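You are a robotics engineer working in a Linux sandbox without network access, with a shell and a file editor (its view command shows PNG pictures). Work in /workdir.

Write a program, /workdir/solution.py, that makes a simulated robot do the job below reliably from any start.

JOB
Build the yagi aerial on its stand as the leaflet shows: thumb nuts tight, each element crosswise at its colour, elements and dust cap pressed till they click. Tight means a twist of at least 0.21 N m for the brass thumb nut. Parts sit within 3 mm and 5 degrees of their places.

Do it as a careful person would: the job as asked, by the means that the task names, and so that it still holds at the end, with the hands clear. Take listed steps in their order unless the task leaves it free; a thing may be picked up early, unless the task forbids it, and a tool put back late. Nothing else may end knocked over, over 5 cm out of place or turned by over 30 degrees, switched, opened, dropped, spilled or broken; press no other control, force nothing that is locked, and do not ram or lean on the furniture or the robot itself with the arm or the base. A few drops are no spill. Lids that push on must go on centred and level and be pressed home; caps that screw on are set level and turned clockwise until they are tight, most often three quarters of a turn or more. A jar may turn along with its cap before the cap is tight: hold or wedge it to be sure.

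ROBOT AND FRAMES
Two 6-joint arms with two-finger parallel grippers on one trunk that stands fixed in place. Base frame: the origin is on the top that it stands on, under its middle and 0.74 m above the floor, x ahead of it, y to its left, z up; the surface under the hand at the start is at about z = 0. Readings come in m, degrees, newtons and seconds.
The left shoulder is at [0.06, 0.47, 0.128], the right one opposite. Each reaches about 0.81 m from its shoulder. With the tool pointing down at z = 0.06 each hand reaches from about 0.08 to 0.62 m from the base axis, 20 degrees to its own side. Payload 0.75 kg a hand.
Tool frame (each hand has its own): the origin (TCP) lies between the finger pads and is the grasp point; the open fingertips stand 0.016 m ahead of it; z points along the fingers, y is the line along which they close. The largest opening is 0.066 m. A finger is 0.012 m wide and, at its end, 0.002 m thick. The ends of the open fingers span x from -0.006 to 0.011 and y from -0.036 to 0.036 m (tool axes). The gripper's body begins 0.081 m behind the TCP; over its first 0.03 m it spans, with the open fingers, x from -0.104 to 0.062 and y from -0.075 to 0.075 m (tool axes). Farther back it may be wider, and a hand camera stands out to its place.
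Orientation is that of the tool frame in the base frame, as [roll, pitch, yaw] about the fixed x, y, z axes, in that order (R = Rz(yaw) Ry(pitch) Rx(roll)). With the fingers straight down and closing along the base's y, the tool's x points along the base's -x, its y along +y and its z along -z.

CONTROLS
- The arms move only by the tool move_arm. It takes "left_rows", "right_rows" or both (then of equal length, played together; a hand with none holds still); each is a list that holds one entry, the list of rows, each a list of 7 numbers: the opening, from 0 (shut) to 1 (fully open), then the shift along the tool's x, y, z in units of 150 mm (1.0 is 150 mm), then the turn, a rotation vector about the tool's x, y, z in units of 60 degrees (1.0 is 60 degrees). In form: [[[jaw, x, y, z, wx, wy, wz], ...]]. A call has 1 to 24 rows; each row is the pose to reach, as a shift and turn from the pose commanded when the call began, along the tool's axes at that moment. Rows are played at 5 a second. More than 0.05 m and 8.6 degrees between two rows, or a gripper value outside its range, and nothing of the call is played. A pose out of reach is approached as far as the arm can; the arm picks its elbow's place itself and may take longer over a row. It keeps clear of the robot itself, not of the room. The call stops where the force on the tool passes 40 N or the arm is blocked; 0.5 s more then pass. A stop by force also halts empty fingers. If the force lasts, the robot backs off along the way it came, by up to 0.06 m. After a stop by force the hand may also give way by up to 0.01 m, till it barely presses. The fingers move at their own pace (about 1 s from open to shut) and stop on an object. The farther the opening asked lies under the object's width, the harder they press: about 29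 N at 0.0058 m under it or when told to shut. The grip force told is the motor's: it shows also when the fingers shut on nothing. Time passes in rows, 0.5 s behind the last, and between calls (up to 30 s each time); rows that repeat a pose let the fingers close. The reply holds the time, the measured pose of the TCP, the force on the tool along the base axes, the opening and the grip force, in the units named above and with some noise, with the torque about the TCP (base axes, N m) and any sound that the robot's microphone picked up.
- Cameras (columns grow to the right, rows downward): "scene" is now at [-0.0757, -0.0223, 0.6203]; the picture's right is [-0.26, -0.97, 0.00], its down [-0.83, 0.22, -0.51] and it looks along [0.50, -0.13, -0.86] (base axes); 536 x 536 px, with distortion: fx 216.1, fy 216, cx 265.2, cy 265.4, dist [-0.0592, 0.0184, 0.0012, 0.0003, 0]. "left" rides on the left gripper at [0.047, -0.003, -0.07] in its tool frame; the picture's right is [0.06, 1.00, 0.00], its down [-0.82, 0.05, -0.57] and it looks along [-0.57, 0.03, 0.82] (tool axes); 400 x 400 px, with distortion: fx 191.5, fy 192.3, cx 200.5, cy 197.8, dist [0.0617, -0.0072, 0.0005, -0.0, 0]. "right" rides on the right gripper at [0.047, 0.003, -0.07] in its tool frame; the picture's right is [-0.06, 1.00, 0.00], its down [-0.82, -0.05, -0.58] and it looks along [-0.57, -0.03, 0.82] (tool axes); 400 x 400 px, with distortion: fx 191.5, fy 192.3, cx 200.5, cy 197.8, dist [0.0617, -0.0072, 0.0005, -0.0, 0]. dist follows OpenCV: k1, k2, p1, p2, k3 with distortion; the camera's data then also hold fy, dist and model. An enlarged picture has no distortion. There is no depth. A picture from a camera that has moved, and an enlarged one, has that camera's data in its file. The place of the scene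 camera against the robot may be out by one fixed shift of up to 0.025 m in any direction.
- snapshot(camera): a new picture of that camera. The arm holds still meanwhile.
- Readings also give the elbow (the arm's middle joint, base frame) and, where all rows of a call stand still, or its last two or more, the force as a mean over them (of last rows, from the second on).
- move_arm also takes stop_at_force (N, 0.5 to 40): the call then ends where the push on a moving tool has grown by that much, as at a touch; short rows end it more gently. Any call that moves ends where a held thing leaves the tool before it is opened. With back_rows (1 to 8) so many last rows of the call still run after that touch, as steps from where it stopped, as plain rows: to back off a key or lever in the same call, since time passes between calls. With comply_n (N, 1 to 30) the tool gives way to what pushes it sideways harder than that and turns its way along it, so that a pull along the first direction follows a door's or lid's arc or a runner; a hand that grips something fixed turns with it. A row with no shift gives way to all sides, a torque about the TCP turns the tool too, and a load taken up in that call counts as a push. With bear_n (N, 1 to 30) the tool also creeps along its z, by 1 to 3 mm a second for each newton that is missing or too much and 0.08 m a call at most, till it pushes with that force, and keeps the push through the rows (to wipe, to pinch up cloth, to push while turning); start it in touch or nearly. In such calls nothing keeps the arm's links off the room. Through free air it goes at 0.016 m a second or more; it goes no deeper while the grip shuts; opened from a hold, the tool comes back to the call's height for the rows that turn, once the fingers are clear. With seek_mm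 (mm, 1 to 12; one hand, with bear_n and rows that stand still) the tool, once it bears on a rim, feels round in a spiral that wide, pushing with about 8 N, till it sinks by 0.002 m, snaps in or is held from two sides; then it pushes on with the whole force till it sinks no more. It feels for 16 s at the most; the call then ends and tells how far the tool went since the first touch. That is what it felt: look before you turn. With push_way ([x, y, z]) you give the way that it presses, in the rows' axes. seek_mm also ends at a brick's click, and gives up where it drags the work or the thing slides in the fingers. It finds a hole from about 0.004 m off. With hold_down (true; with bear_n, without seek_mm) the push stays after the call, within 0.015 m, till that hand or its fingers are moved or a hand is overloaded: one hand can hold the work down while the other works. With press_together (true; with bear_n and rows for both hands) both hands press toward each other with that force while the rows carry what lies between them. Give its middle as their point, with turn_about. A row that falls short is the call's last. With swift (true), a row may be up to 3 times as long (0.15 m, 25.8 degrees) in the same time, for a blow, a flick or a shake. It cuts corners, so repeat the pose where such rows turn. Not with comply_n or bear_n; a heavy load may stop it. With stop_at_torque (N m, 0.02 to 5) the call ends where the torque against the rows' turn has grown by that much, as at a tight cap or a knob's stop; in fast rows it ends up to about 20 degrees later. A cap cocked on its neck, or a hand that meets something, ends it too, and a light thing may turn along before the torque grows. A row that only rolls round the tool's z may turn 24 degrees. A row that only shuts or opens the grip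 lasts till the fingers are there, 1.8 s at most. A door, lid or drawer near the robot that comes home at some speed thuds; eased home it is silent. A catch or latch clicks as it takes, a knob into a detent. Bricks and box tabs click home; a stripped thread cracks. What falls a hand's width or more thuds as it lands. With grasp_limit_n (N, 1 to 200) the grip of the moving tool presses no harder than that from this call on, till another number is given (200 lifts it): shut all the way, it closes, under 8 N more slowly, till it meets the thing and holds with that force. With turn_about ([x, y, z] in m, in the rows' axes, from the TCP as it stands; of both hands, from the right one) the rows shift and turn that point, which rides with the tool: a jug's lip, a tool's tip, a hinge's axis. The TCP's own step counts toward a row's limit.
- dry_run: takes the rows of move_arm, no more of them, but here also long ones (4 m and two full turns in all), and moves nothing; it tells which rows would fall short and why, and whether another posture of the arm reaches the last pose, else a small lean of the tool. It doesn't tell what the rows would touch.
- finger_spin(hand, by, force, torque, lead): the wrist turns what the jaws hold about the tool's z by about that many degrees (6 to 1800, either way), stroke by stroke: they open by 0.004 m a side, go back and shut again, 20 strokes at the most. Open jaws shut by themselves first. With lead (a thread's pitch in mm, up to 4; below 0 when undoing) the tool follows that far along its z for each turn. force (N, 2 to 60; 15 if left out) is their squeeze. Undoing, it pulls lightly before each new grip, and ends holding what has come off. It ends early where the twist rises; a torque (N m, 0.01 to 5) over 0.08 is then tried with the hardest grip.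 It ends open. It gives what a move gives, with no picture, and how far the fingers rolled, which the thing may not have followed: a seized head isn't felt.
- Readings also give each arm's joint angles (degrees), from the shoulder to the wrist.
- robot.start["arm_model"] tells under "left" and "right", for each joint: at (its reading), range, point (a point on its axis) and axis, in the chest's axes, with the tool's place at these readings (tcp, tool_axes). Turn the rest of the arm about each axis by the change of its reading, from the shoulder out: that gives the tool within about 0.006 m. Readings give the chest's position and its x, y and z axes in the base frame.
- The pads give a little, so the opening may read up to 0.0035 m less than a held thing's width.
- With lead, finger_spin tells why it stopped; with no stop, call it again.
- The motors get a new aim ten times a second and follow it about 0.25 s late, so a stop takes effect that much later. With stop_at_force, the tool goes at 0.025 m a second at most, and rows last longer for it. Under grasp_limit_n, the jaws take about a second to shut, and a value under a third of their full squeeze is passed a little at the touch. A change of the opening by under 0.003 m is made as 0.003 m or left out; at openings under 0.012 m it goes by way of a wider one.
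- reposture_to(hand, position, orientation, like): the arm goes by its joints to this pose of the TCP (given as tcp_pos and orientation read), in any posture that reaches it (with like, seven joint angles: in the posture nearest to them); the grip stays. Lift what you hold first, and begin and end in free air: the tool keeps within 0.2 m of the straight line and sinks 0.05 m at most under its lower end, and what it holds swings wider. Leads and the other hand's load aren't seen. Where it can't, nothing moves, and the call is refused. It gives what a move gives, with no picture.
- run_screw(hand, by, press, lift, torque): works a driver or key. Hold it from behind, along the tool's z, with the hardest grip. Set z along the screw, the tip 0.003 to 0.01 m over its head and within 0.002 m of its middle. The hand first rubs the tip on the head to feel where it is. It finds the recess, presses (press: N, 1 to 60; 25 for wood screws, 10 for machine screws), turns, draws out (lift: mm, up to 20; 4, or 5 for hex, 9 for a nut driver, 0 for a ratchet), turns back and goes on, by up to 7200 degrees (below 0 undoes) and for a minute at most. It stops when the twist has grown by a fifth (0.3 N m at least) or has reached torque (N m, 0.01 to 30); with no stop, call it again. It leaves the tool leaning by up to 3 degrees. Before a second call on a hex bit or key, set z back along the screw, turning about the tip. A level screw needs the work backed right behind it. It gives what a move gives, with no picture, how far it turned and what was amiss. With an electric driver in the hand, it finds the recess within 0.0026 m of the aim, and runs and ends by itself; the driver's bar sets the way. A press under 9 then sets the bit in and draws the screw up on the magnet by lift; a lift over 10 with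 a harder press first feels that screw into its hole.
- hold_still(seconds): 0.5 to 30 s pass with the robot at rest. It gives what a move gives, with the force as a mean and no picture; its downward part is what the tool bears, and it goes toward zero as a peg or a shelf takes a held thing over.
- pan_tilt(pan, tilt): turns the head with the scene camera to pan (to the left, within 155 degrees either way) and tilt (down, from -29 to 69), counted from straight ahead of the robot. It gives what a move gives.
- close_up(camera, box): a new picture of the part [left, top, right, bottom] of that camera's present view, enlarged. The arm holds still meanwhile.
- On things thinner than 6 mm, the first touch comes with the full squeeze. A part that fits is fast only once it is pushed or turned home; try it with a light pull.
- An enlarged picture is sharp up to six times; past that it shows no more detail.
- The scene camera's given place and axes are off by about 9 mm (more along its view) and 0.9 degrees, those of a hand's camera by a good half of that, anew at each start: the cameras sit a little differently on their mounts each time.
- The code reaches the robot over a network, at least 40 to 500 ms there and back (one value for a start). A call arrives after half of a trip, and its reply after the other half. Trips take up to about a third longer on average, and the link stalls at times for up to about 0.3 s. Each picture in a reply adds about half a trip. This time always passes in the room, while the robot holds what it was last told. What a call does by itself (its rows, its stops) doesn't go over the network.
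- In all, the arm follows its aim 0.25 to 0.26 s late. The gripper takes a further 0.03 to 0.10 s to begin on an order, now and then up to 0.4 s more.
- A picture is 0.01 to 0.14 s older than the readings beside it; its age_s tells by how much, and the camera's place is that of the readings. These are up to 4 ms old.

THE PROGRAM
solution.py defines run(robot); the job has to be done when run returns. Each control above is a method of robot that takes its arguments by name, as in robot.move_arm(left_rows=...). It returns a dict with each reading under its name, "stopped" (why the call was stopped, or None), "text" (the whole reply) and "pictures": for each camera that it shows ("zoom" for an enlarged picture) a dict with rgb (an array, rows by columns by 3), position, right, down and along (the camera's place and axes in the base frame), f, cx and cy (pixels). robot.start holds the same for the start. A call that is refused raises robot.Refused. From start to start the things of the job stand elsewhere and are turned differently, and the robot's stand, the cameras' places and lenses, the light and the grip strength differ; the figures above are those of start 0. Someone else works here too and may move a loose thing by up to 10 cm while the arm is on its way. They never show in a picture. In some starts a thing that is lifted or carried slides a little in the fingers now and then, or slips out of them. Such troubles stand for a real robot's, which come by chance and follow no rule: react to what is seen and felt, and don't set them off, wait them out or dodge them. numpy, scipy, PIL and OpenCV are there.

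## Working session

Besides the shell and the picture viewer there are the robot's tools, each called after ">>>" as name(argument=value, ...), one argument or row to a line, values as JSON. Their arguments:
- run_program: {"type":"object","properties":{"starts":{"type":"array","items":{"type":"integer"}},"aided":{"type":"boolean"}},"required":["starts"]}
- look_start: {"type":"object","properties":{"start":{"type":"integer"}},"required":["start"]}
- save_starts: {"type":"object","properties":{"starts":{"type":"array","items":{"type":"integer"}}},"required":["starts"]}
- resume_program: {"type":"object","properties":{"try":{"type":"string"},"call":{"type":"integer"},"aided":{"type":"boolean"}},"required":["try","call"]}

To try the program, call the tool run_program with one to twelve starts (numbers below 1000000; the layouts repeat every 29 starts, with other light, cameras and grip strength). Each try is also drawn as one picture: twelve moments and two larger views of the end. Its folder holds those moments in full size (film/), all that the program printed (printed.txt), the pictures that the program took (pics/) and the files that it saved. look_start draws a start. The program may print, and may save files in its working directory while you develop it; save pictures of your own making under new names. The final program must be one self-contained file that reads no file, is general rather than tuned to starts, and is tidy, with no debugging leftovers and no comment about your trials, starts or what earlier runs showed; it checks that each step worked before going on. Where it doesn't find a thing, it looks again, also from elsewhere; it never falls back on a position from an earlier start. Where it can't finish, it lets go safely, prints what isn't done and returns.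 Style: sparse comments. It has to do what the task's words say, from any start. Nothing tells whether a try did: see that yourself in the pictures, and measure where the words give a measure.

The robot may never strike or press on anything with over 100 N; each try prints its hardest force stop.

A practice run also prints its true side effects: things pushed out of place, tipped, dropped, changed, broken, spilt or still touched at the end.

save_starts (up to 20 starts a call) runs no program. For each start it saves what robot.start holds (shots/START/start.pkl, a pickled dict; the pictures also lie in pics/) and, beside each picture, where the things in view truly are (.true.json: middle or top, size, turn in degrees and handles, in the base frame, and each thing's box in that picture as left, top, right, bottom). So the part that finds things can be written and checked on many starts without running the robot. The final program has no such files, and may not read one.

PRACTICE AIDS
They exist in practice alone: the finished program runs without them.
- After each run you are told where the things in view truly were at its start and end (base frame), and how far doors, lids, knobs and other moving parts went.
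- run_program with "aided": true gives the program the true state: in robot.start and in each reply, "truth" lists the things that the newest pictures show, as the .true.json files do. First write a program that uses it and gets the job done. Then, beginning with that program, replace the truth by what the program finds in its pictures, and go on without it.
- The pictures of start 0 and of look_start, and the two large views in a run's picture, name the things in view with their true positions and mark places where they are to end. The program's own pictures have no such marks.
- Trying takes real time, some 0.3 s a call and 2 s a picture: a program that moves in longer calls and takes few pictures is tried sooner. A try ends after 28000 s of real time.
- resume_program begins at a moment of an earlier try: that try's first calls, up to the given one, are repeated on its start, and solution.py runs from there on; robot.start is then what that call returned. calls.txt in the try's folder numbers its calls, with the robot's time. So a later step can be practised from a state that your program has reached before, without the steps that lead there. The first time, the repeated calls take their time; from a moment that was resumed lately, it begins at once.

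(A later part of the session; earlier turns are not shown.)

```bash
cd /workdir && cat src/h_job.py src/xdev.py src/x5.py src/x6.py; cat build.sh ed.py dev.py common.py pics.py
```

```text
class Job(Hands):
    """The steps of the leaflet."""

    def __init__(self, robot):
        super().__init__(robot)
        self.lost = []

    def seat(self):
        return self.stand.T @ frame([0, 0, SEAT])

    def boom_fit(self, arm, T, xs, slack, turn, held=False):
        """The boom's pose from views of the stretches at xs."""
        views = [arm.look(apply(T, [x, 0, 0]), span, held) for x, span in xs]
        covers = arm.fingers(held) + ([] if held else self.stand.solids[3:5])
        guesses = [T @ frame([shift, 0, 0]) for shift in ((-0.02, 0, 0.02) if slack > 0.006 else (0,))]
        prior = about(doubt(slack, turn, T[:3, :3]), apply(T, [xs[0][0], 0, 0]), T[:3, 3])
        fits = [best_fit(views[0], SHAPES['boom'], [G], views[0].pixels(min(2 * slack, 0.014), apply(T, [xs[0][0], 0, 0])), prior, covers) for G in guesses]
        fit = max(fits, key=lambda fit: fit.score + 0.03 * marks_match(views, fit.T))
        return fit_shape(views, SHAPES['boom'], fit.T, prior, covers, (8, 5, 3), anchor=T)

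    def boom_grasp(self, middle, goal):
        boom, options = self.boom, []
        for arm, shift, tilt, side in itertools.product(self.arms, (0, -12, 12), (0, 15, -15, 28, -28), (1, -1)):
            grasp = Grasp(mm(middle + shift, 0, -15 + 5 * abs(math.sin(tilt * RAD))), ry(tilt * RAD) @ -EZ, EY * side, 22)
            ends = [arm.solve(T @ grasp.T) for T in (boom.T, goal, raised(goal, 0.04))]
            if all(q is not None and q[2] > 0.4 for q in ends):
                cost = abs(shift) / 10 + abs(tilt) / 20 + 0.5 * (side > 0) + max(0, 1.0 - min(q[2] for q in ends))
                options.append((cost + 0.1 * self.effort(ends[0], ends[1]), arm, grasp))
        for _, arm, grasp in sorted(options, key=lambda o: o[0]):
            if self.reachable(arm, boom.T @ grasp.T, grasp.opening, self.things(boom)) > 0.003:
                return arm, grasp
        raise Trouble('there is no way to take the boom')

    def boom_views(self, hold, scale=1.0):
        """The stretches of the boom that the camera of a hand with this hold shows."""
        x, ahead = inv(hold)[0, 3], -np.sign(hold[0, 0])
        return [(x + 0.01 * ahead, 0.13 * scale)] + [(x + 0.16 * ahead, 0.1 * scale)] * bool(0 < x + 0.16 * ahead < 0.46)

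    def check_boom_hold(self, arm):
        fit = self.boom_fit(arm, arm.hold, self.boom_views(arm.hold), 0.003, (1, 3, 1), True)
        self.debug('   hold', fit.score, between(arm.hold, fit.T) * [1e3, 1e3, 1e3, 57, 57, 57])
        if fit.score < 0.35 or arm.width < 0.015:
            raise Trouble('the boom has slipped')
        arm.hold = fit.T

    def take_boom(self, middle, goal):
        """Grips the boom near middle (mm) so that the hand can bring it to goal."""
        boom = self.boom
        arm, grasp = self.boom_grasp(middle, goal)
        self.debug('boom', arm.hand, grasp.T[:3, 3] * 1e3, grasp.T[:3, 0])
        arm.jaw = 1.0
        self.travel(arm, arm.solve(backed(boom.T @ grasp.T, 0.07), 0))
        for distance, slack in ((0.035, 0.012), (0.02, 0.003)):
            fit = self.boom_fit(arm, boom.T, self.boom_views(inv(grasp.T), 1.5), slack, (1, 1, 2))
            self.debug('   fit', fit.score, between(boom.T, fit.T) * [1e3, 1e3, 1e3, 57, 57, 57])
            if fit.score < 0.4:
                raise Trouble('the boom is not where it was')
            boom.put(fit.T)
            arm.move(backed(boom.T @ grasp.T, distance))
            arm.jaw = grasp.opening / WIDEST
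        arm.move(boom.T @ grasp.T, 0.005)
        arm.settle(boom.T @ grasp.T, 0.001, tries=2)
        arm.grip(0)
        arm.load, arm.hold = boom, inv(arm.pose()) @ boom.T
        return arm

    def wiggle(self, arm, top, bottom, radius, turns=2):
        """Lowers the load from one pose to the other along a spiral, so that it finds its way in."""
        poses = [shifted(nudged(top, between(top, bottom) * t), rz(2 * math.pi * turns * t) @ EX * radius * min(1, 2.5 * t, 8 * (1 - t)))
                 for t in np.linspace(0, 1, 8 * turns + 1)[1:]]
        path = [arm.solve(T @ inv(arm.hold), 0) for T in poses]
        if any(q is None for q in path):
            raise Trouble('a pose is out of reach')
        return arm.follow(path, False)

    def sloping(self, seat, rise, along=0.0):
        """The boom with its far end on the rest block and its drilled end raised."""
        pivot = frame(mm(55, 0, -17))
        return seat @ frame([along, 0, rise]) @ pivot @ frame(R=ry(math.atan2(rise, 0.353))) @ inv(pivot)

    def bring_boom(self):
        """Rests the boom on the stand, its holes short of the studs."""
        goal = self.sloping(self.seat(), 0.0323, 0.012)
        arm = self.take_boom(228, goal)
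        arm.move(raised(arm.pose(), 0.05))
        self.check_boom_hold(arm)
        self.travel(arm, arm.solve(raised(goal, 0.025) @ inv(arm.hold), 0))
        self.check_boom_hold(arm)
        arm.move(raised(goal, 0.008) @ inv(arm.hold))
        arm.move(raised(goal, -0.001) @ inv(arm.hold), 0.002)
        self.check_boom_hold(arm)
        self.debug('   down', between(goal, arm.pose() @ arm.hold) * [1e3, 1e3, 1e3, 57, 57, 57], arm.reply[arm.hand + '_wrist_force'])
        self.release(arm, 0.04)

    def thread_boom(self):
        """Takes the resting boom between its holes and lets it down over the studs."""
        arm = self.take_boom(27, self.seat())
        studs, holes = apply(self.stand.T, mm(27, 0, 40)), mm(40, 0, -17)
        arm.move(raised(arm.pose(), 0.004), 0.002)
        for radius in (0.0004, 0.0015, 0.003):
            self.check_boom_hold(arm)
            seat = self.site(arm, studs, 0.2, SHAPES['stand']) @ self.seat()
            above = self.sloping(seat, 0.0365)
            arm.move(above @ inv(arm.hold), 0.003)
            arm.settle(above @ inv(arm.hold), 0.0006, apply(arm.hold, holes))
            self.snap('above')
            self.wiggle(arm, above, self.sloping(seat, 0.023), radius)
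            self.check_boom_hold(arm)
            self.debug('   wiggle', radius * 1e3, (apply(inv(seat) @ arm.pose() @ arm.hold, holes) - holes) * 1e3, arm.reply[arm.hand + '_wrist_force'])
            if (apply(inv(seat) @ arm.pose() @ arm.hold, holes) - holes)[2] < 0.0285:
                break
            arm.move(above @ inv(arm.hold), 0.003)
        else:
            raise Trouble('the boom does not go onto the studs')
        self.wiggle(arm, self.sloping(seat, 0.023), self.sloping(seat, -0.002), 0.0003)
        self.debug('   down', (apply(inv(seat) @ arm.pose() @ arm.hold, holes) - holes) * 1e3, arm.reply[arm.hand + '_wrist_force'])
        self.release(arm, 0.036)
        fit = self.boom_fit(arm, seat, [(0.035, 0.16)], 0.003, 1)
        miss = apply(inv(seat) @ fit.T, holes) - holes
        self.debug('   seated', fit.score, miss * 1e3, between(seat, fit.T)[3:] * 57)
        self.boom.put(fit.T)
        if fit.score < 0.35 or abs(miss).max() > 0.0035:
            raise Trouble('the boom does not lie on the stand')
        self.boom.put(self.seat())
        self.boom.built = True

    def mount_boom(self):
        self.bring_boom()
        self.snap('rest')
        self.thread_boom()

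    def upright_poses(self, arm, home, hold, yaws):
        """Poses of a round part at home, one for each heading of the camera at which the arm gets it there."""
        found = []
        for yaw in yaws:
            T = home @ frame(R=rz(yaw * RAD - heading(-inv(hold)[:3, 0])))
            qs = [arm.solve(raised(T, height) @ inv(hold), 6 * RAD) for height in (0, 0.04)]
            if all(q is not None and q[2] > 0.45 for q in qs):
                found.append((qs[0][5] * arm.chain.side, T))
        return [T for _, T in sorted(found, key=lambda f: f[0])]

    def site(self, arm, place, span, shape=MOUNTED):
        """The shift of stand and boom near a place, as this arm's readings have it just now."""
        view = arm.look(place, span)
        prior = about(doubt((0.002, 0.002, 0.0008), 0.3), place, self.stand.T[:3, 3])
        fit = best_fit(view, shape, [self.stand.T], view.pixels(0.004, place), prior, self.covers(arm, place, self.stand, self.boom), 1, (9, 6, 4, 3))
        self.debug('   site', fit.score, (apply(fit.T @ inv(self.stand.T), place) - place) * 1e3, between(self.stand.T, fit.T)[3:] * 57)
        return fit.T @ inv(self.stand.T) if fit.score > 0.33 else np.eye(4)

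    def set_nut(self, x):
        home = self.seat() @ frame([x, 0, 0])
        vertical = [g for g in grasps('nut') if g.cost == 0]
        arms = [arm for arm in self.arms if self.upright_poses(arm, home, inv(vertical[0].T), range(0, 360, 90))]
        arm = self.fetch('nut', [(arm, g) for arm in arms for g in vertical], home[:3, 3])
        T = self.upright_poses(arm, home, arm.hold, range(0, 360, 15))[0]
        self.travel(arm, arm.solve(shifted(T, (T @ inv(arm.hold))[:3, 0] * 0.028 + EZ * 0.028) @ inv(arm.hold), 0))
        self.check_hold(arm)
        T = self.site(arm, home[:3, 3], 0.16) @ T
        arm.move(raised(T, 0.024) @ inv(arm.hold))
        for radius in (0.0005, 0.0015, 0.0025):
            arm.move(raised(T, 0.016) @ inv(arm.hold), 0.004)
            arm.settle(raised(T, 0.016) @ inv(arm.hold), 0.0006, arm.hold[:3, 3])
            self.wiggle(arm, raised(T, 0.014), raised(T, 0.005), radius)
            self.check_hold(arm)
            self.debug('   set', between(T, arm.pose() @ arm.hold) * [1e3, 1e3, 1e3, 57, 57, 57], arm.reply[arm.hand + '_wrist_force'])
            if (inv(T) @ arm.pose() @ arm.hold)[2, 3] < 0.01:
                return arm, T
        raise Trouble('the nut does not go onto the stud')

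    def find_nut(self, arm, nut):
        fit = self.refit(arm.look(nut.middle, 0.07), nut, nut.T, 0.003, 1, arm.fingers())
        if fit.score < 0.5:
            raise Trouble('the nut has left the stud')
        nut.put(frame(fit.T[:3, 3]))
        return nut.T[:3, 3]

    def screw(self, arm, nut, seat):
        """Turns the held nut down in long strokes of the wrist, till it stands on the boom and resists twice."""
        side, limit, centre, height, firm = arm.chain.side, 165 * RAD, None, 0.008, 0
        for stroke in range(16):
            before = arm.q[5]
            stop = arm.roll(limit - before * side, (23 if height > 0.0028 else 6 if firm else 11) * RAD, stop_at_torque=0.28)
            turned, twist = abs(arm.q[5] - before), -arm.reply[arm.hand + '_torque'][2]
            self.debug('   roll', stop, turned / RAD, arm.reply[arm.hand + '_torque'], arm.reply[arm.hand + '_wrist_force'], arm.pose()[:3, 3] * 1e3, arm.reply['clock'])
            if arm.load:
                nut.put(arm.pose() @ arm.hold)
                arm.load = None
            arm.grip(0.044)
            seen = self.find_nut(arm, nut)
            height = seen[2] - seat[2, 3]
            self.debug('   height', (seen - seat[:3, 3]) * 1e3)
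            firm = firm + 1 if stop and height < 0.0035 else 0
            if firm >= 2 and turned < 60 * RAD and twist > 0.21:
                return
            if centre is None:
                arm.roll(-math.pi)
                centre = (seen + self.find_nut(arm, nut)) / 2
            arm.roll(max(-limit - arm.q[5] * side, -math.pi / 2 if firm else -9))
            arm.settle(frame([*centre[:2], seen[2] + 0.0195], pointing(heading(-arm.pose()[:3, 0]))), 0.0007, tries=3)
            arm.grip(0)
        raise Trouble('the thumb nut does not get tight')

    def fasten(self, x):
        arm, seat = self.set_nut(x)
        nut = arm.load
        self.screw(arm, nut, seat)
        arm.move(raised(arm.pose(), 0.03))
        nut.put(self.seat() @ frame([x, 0, 0]))
        nut.built = True

    def socket(self, slot):
        return self.seat() @ frame([SOCKETS[slot], 0, 0], rz(math.pi))

    def inserters(self, slot):
        """Each (arm, grasp) that can stand an element in this socket."""
        home, found = self.socket(slot), []
        for arm, grasp in itertools.product(self.arms, slanted(ORDER[slot])):
            qs = [arm.solve(raised(home, height) @ grasp.T, 7 * RAD) for height in (0, 0.04)]
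            if all(q is not None and q[2] > 0.7 and q[4] > 0.3 for q in qs):
                found.append((arm, grasp))
        return found

    def sight_socket(self, arm, socket):
        """Measures the hold and the socket in one picture; returns the socket as this arm's readings have it just now."""
        view = self.check_hold(arm, covers=self.boom.solids)
        place = socket[:3, 3]
        prior = about(doubt(0.002, 0.4), place, self.boom.T[:3, 3])
        fit = best_fit(view, SHAPES['boom'], [self.boom.T], view.pixels(0.005, place), prior, self.covers(arm, place, self.boom), 1, (12, 8, 5, 3))
        home = fit.T @ inv(self.boom.T) @ socket
        rel = inv(home) @ arm.pose() @ arm.hold
        self.debug('   boom', fit.score, between(socket, home) * [1e3, 1e3, 1e3, 57, 57, 57], 'tip', (apply(rel, mm(0, 0, -12)) + mm(0, 0, 12)) * 1e3, rotvec(rel[:3, :3]) * 57, arm.reply[arm.hand + '_wrist_force'])
        if fit.score < 0.35:
            raise Trouble('the socket is not made out')
        return home

    def insert(self, arm, slot):
        socket = self.socket(slot)
        self.travel(arm, arm.solve(raised(socket, 0.034) @ inv(arm.hold), 0))
        for radius in (0, 0.0008, 0.0016):
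            for height in (0.022, 0.016):
                home = self.sight_socket(arm, socket)
                arm.move(raised(home, height) @ inv(arm.hold), 0.004)
            self.debug('   settle', arm.settle(raised(home, 0.016) @ inv(arm.hold), 0.0007, apply(arm.hold, mm(0, 0, -12))) * 1e3)
            self.wiggle(arm, raised(home, 0.014), raised(home, 0.002), radius, 1)
            home = self.sight_socket(arm, socket)
            if (inv(home) @ arm.pose() @ arm.hold)[2, 3] < 0.008:
                return home
            arm.move(raised(arm.pose(), 0.014), 0.004)
        raise Trouble('the %s element does not go into its socket' % ORDER[slot])

    def push_home(self, arm, home):
        """Presses the load down, harder each time, till it clicks."""
        for force in (9, 16, 22, 27, 32):
            if arm.clicked:
                break
            stop = arm.bear(home @ inv(arm.hold), force, arm.hold[:3, 3])
            self.debug('   bear', force, stop, arm.reply[arm.hand + '_wrist_force'], arm.reply[arm.hand + '_torque'], between(home, arm.pose() @ arm.hold) * [1e3, 1e3, 1e3, 57, 57, 57])
            self.debug('LAG', np.r_[arm.q, arm.aim - arm.q].round(5).tolist() + arm.reply[arm.hand + '_wrist_force'] + arm.reply[arm.hand + '_torque'])
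            if stop:
                break
        arm.follow([arm.q], False)
        return arm.clicked

    def mount_element(self, slot):
        socket = self.socket(slot)
        arm = self.fetch(ORDER[slot], self.inserters(slot), socket[:3, 3])
        arm.clicked, part = False, arm.load
        home = self.insert(arm, slot)
        clicked = self.push_home(arm, home)
        self.sight_socket(arm, socket)
        self.release(arm, arm.width + 0.011, 0.03)
        part.put(socket)
        part.built = True
        if not clicked:
            raise Trouble('the %s element does not click' % part.kind)


import pickle,time,os,traceback
from PIL import Image
np.set_printoptions(precision=2,suppress=True,linewidth=170)
LOG=open('log.txt','w'); T0=time.time()
class Proxy:
    def __init__(s,robot): s.r=robot; s.n=0; s.start=robot.start; s.Refused=robot.Refused; s.truth={}; s.clock=0
    def __getattr__(s,k):
        f=getattr(s.r,k)
        def g(**kw):
            r=f(**kw); s.n+=1; s.clock=r.get('clock',s.clock)
            for l in r.get('text','').split('\n'):
                if any(w in l for w in('sound','click','thud','crack','heard','left the')): print('   SAY',s.n,l[:200],file=LOG,flush=True)
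            return r
        return g
def debug(self,*a): print(f'[{self.robot.n}]',*[round(float(x),3) if isinstance(x,(float,np.floating)) else x for x in a],file=LOG,flush=True)
def snap(self,tag,place=None,size=90):
    self.robot.pan_tilt(pan=0,tilt=56); w=self.robot.snapshot(camera='scene')['pictures']['scene']; v=View(w,self.scene_error@camera_pose(w))
    c=np.clip(v.project(apply(self.stand.T,mm(40,0,60)) if place is None else place)-size/2,0,536-size).astype(int).tolist()
    z=self.robot.close_up(camera='scene',box=c+[x+size for x in c])['pictures']['zoom']
    Image.fromarray(z['rgb']).save(f'snap_{self.robot.n:04d}_{tag}.png')
def save(c,name):
    arms=[{**{k:v for k,v in a.__dict__.items() if k not in('robot','chain')},'load':None if a.load is None else 'boom' if a.load is c.boom else c.parts.index(a.load)} for a in c.arms]
    th=lambda t:None if t is None else dict(kind=t.kind,T=t.T,sure=t.sure,built=t.built,corners=[s.corners for s in t.shape.solids],rows=t.shape.rows if t.kind=='furniture' else None,extra={k:v for k,v in t.__dict__.items() if k in('slot','home')})
    extra={k:v for k,v in c.__dict__.items() if k not in('robot','arms','body','furniture','parts','stand','boom') and isinstance(v,(int,float,list,dict,np.ndarray,bool))}
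    try: pickle.dumps(extra)
    except Exception: extra=dict(scene_error=c.scene_error)
    pickle.dump(dict(n=c.robot.n,start=c.robot.start,arms=arms,furniture=[th(t) for t in c.furniture],parts=[th(t) for t in c.parts],stand=th(c.stand),boom=th(c.boom),extra=extra),open(f'ck_{name}.pkl','wb'))
    c.debug('CHECKPOINT',name,'calls',c.robot.n,'clock',c.robot.clock,'real',round(time.time()-T0),'cpu',round(time.process_time()))
def load(robot,path):
    d=pickle.load(open(path,'rb')); robot.start=d['start']; robot.n=d['n']; c=Job(robot)
    for a,s in zip(c.arms,d['arms']): a.__dict__.update(s)
    def th(x):
        if x is None: return None
        sh=None
        if x['kind']=='furniture': sh=Shape(0); sh.solids=[Solid(k) for k in x['corners']]; sh.rows=x['rows']
        t=Thing(x['kind'],x['T'],sh,x['sure']); t.built=x['built']; t.__dict__.update(x.get('extra',{})); return t
    c.furniture=[th(x) for x in d['furniture']]; c.parts=[th(x) for x in d['parts']]; c.stand=th(d['stand']); c.boom=th(d['boom']); c.__dict__.update(d['extra'])
    for a in c.arms: a.load=c.boom if a.load=='boom' else None if a.load is None else c.parts[a.load]
    return c
Cell.debug=debug; Cell.snap=snap
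def trace():
    f=Arm.follow
    def g(self,path,learn=True,**o):
        q0=self.q.copy(); a0=self.aim.copy(); r=f(self,path,learn,**o)
        print('      want',(path[-1]-q0)/RAD,'aim+',(self.aim-a0)/RAD,'got',(self.q-q0)/RAD,'lag',(self.aim-self.q)/RAD,'miss',between(self.pose(path[-1]),self.pose())[:3]*1e3,len(path),file=LOG,flush=True); return r
    Arm.follow=g
def run(robot):
    c=Job(Proxy(robot))
    for a in c.arms:
        a.sync(); T=a.pose(); a.move(shifted(T,[0,0,max(0.01,.27-T[2,3])]),.04)
    c.find_fixtures(); c.calibrate(); save(c,'cal')
    c.mount_boom(); c.snap('end'); save(c,'boom')
    arm,T=c.set_nut(0.0); c.snap('set')
    c.screw(arm,T); c.snap('screwed')
def run(robot):
    trace()
    c=load(Proxy(robot),'/workdir/runs/025_start1/ck_nuts.pkl')
    for a in c.arms: a.synced=False
    for slot in range(4):
        c.mount_element(slot); save(c,f'e{slot}')
#!/bin/bash
cd /workdir; cat src/[a-m]_*.py src/xdev.py src/$1.py > solution.py; python3 -m py_compile solution.py
def sub(f,a,b,n=1):
    f='/workdir/src/'+f; s=open(f).read(); assert s.count(a)>=1,(f,a); open(f,'w').write(s.replace(a,b) if n==0 else s.replace(a,b,n))
def cut(f,a,b,new):
    """replace from marker a up to (not including) marker b; b=None: to the end"""
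    f='/workdir/src/'+f; s=open(f).read(); i=s.index(a); j=len(s) if b is None else s.index(b,i+1); open(f,'w').write(s[:i]+new+s[j:])
from common import *
import os,time
for f in sorted(os.path.basename(p)[:-3] for p in glob.glob('/workdir/src/[a-m]_*.py')): exec(open(f'/workdir/src/{f}.py').read())
def draw(view,items,scale=2,covers=()):
    im=cv2.resize(view.rgb,None,fx=scale,fy=scale,interpolation=cv2.INTER_CUBIC)
    for shape,T in items:
        t=Trace(view,shape,T,covers)
        for uv,a in zip(t.uv,t.along):
            p=(uv+.5)*scale-.5
            cv2.line(im,tuple(((p-a*2)*16).astype(int)),tuple(((p+a*2)*16).astype(int)),(255,0,255),1,cv2.LINE_AA,4)
    return im
def fit_dims(items,builder,D,names,rounds=(6,4,3),prior=None,sig=1.5):
    """items: list of [view,T,extraD]"""
    import inspect
    D={**{k:p.default for k,p in inspect.signature(builder).parameters.items() if k in names},**D}
    for reach in rounds:
        tr=[]
        for it in items:
            sh=builder(**{**D,**it[2]}); it[1]=fit_shape([it[0]],sh,it[1],doubt(.03,4) if prior is None else prior,reaches=(reach,)).T
            t=Trace(it[0],sh,it[1]); t.search(reach); tr.append(t)
        n=len(names); N=n+6*len(items)
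        H=np.zeros((N,N)); g=np.zeros(N)
        for k,(it,t) in enumerate(zip(items,tr)):
            miss,w,J=t.misses(it[1],reach*.4); eye=apply(inv(it[1]),it[0].eye)
            Jd=np.zeros((len(miss),n))
            for j,nm in enumerate(names):
                P,_,_,_,idx=builder(**{**D,**it[2],nm:D[nm]+1e-3}).seen(eye)
                m={i:p for i,p in zip(idx,P)}; P2=np.array([m.get(i,p) for i,p in zip(t.index,t.P)])
                dd=(P2-t.P)/1e-3; dd[np.linalg.norm(dd,axis=1)>.005]=0
                Jd[:,j]=((dd@it[1][:3,:3].T)*J[:,:3]).sum(1)
            F=np.zeros((len(miss),N)); F[:,:n]=Jd; F[:,n+6*k:n+6*k+6]=J
            H+=(F*w[:,None]).T@F; g+=F.T@(w*miss)
            H[n+6*k:n+6*k+6,n+6*k:n+6*k+6]+=doubt(.03,4)
        H[:n,:n]+=np.eye(n)/sig**2
        x=np.linalg.solve(H,g)
        for j,nm in enumerate(names): D[nm]+=x[j]
        for k,it in enumerate(items): it[1]=nudged(it[1],x[n+6*k:n+6*k+6])
    sd=np.sqrt(np.diag(np.linalg.inv(H)))
    print({nm:(round(float(D[nm]),2),round(float(sd[j]),2)) for j,nm in enumerate(names)})
    return D
class Rb: pass
def ckpt(path):
    exec(open('/workdir/src/xdev.py').read().replace("open('log.txt','w')","__import__('sys').stdout"),globals())
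    r=Rb(); return load(r,path)
def handview(c,arm,path,held=False):
    p=loadpic(path); q=arm.chain.ik(camera_pose(p)@inv(arm.nominal_eye))
    return View(p,arm.mount() if held else arm.pose(q)@arm.mount()),q
import numpy as np, cv2, pickle, json
def project(p, P):
    P=np.asarray(P,float); d=P-p['position']
    z=d@p['along']; x=d@p['right']/z; y=d@p['down']/z
    if 'dist' in p:
        k1,k2,p1,p2,k3=p['dist']; r=x*x+y*y; g=1+r*(k1+r*(k2+r*k3))
        x,y=x*g+2*p1*x*y+p2*(r+2*x*x), y*g+p1*(r+2*y*y)+2*p2*x*y
    return np.stack([p['cx']+p['f']*x,p['cy']+p.get('fy',p['f'])*y],-1)
def ortho(p,z=0,x0=0.0,x1=0.75,y0=-0.8,y1=0.8,res=0.002):
    xs=np.arange(x1,x0,-res); ys=np.arange(y1,y0,-res)
    X,Y=np.meshgrid(xs,ys,indexing='ij')
    uv=project(p,np.stack([X,Y,X*0+z],-1)).astype(np.float32)
    return cv2.remap(p['rgb'],uv[...,0],uv[...,1],cv2.INTER_CUBIC)
def start(s): return pickle.load(open(f'/workdir/shots/{s}/start.pkl','rb'))
from PIL import Image
import glob
def tile(ims,cols,out='v/a.png',size=None):
    ims=[np.ascontiguousarray(i if i.ndim==3 else np.dstack([i]*3)) for i in ims]
    if size: ims=[cv2.resize(i,(size,int(size*i.shape[0]/i.shape[1])),interpolation=cv2.INTER_AREA if size<i.shape[1] else cv2.INTER_CUBIC) for i in ims]
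    h=max(i.shape[0] for i in ims); w=max(i.shape[1] for i in ims)
    M=np.zeros((h*((len(ims)+cols-1)//cols),w*cols,3),np.uint8)
    for k,i in enumerate(ims): M[k//cols*h:k//cols*h+i.shape[0],k%cols*w:k%cols*w+i.shape[1]]=i
    Image.fromarray(M).save('/workdir/'+out)
def last(): return sorted(glob.glob('/workdir/runs/*'))[-1]
np.set_printoptions(precision=2,suppress=True,linewidth=170)
def loadpic(path):
    p={k:(np.array(v) if isinstance(v,list) else v) for k,v in json.load(open(path+'.json')).items()}
    p['rgb']=np.array(Image.open(path+'.png').convert('RGB')); return p
def hit(p,uv,z):
    uv=np.array(uv,float); d=p['along']+np.outer((uv[...,0]-p['cx'])/p['f'],p['right'])+np.outer((uv[...,1]-p['cy'])/p['f'],p['down'])
    return p['position']+d*((z-p['position'][2])/d[:,2])[:,None]
from common import *
import sys
d=sys.argv[1] if len(sys.argv)>1 and '/' in sys.argv[1] else last()
a,b=[int(x) for x in sys.argv[-2:]]
F=[f for f in sorted(glob.glob(d+'/pics/*_zoom.png'),key=lambda f:int(f.split('/')[-1].split('_')[0])) if Image.open(f).size[0]==400][a:b]
ims=[np.array(Image.open(f).convert('RGB')) for f in F]
for im,f in zip(ims,F): cv2.putText(im,f.split('/')[-1][:4],(5,25),0,.8,(255,0,255),2)
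tile(ims,4,size=400)
```

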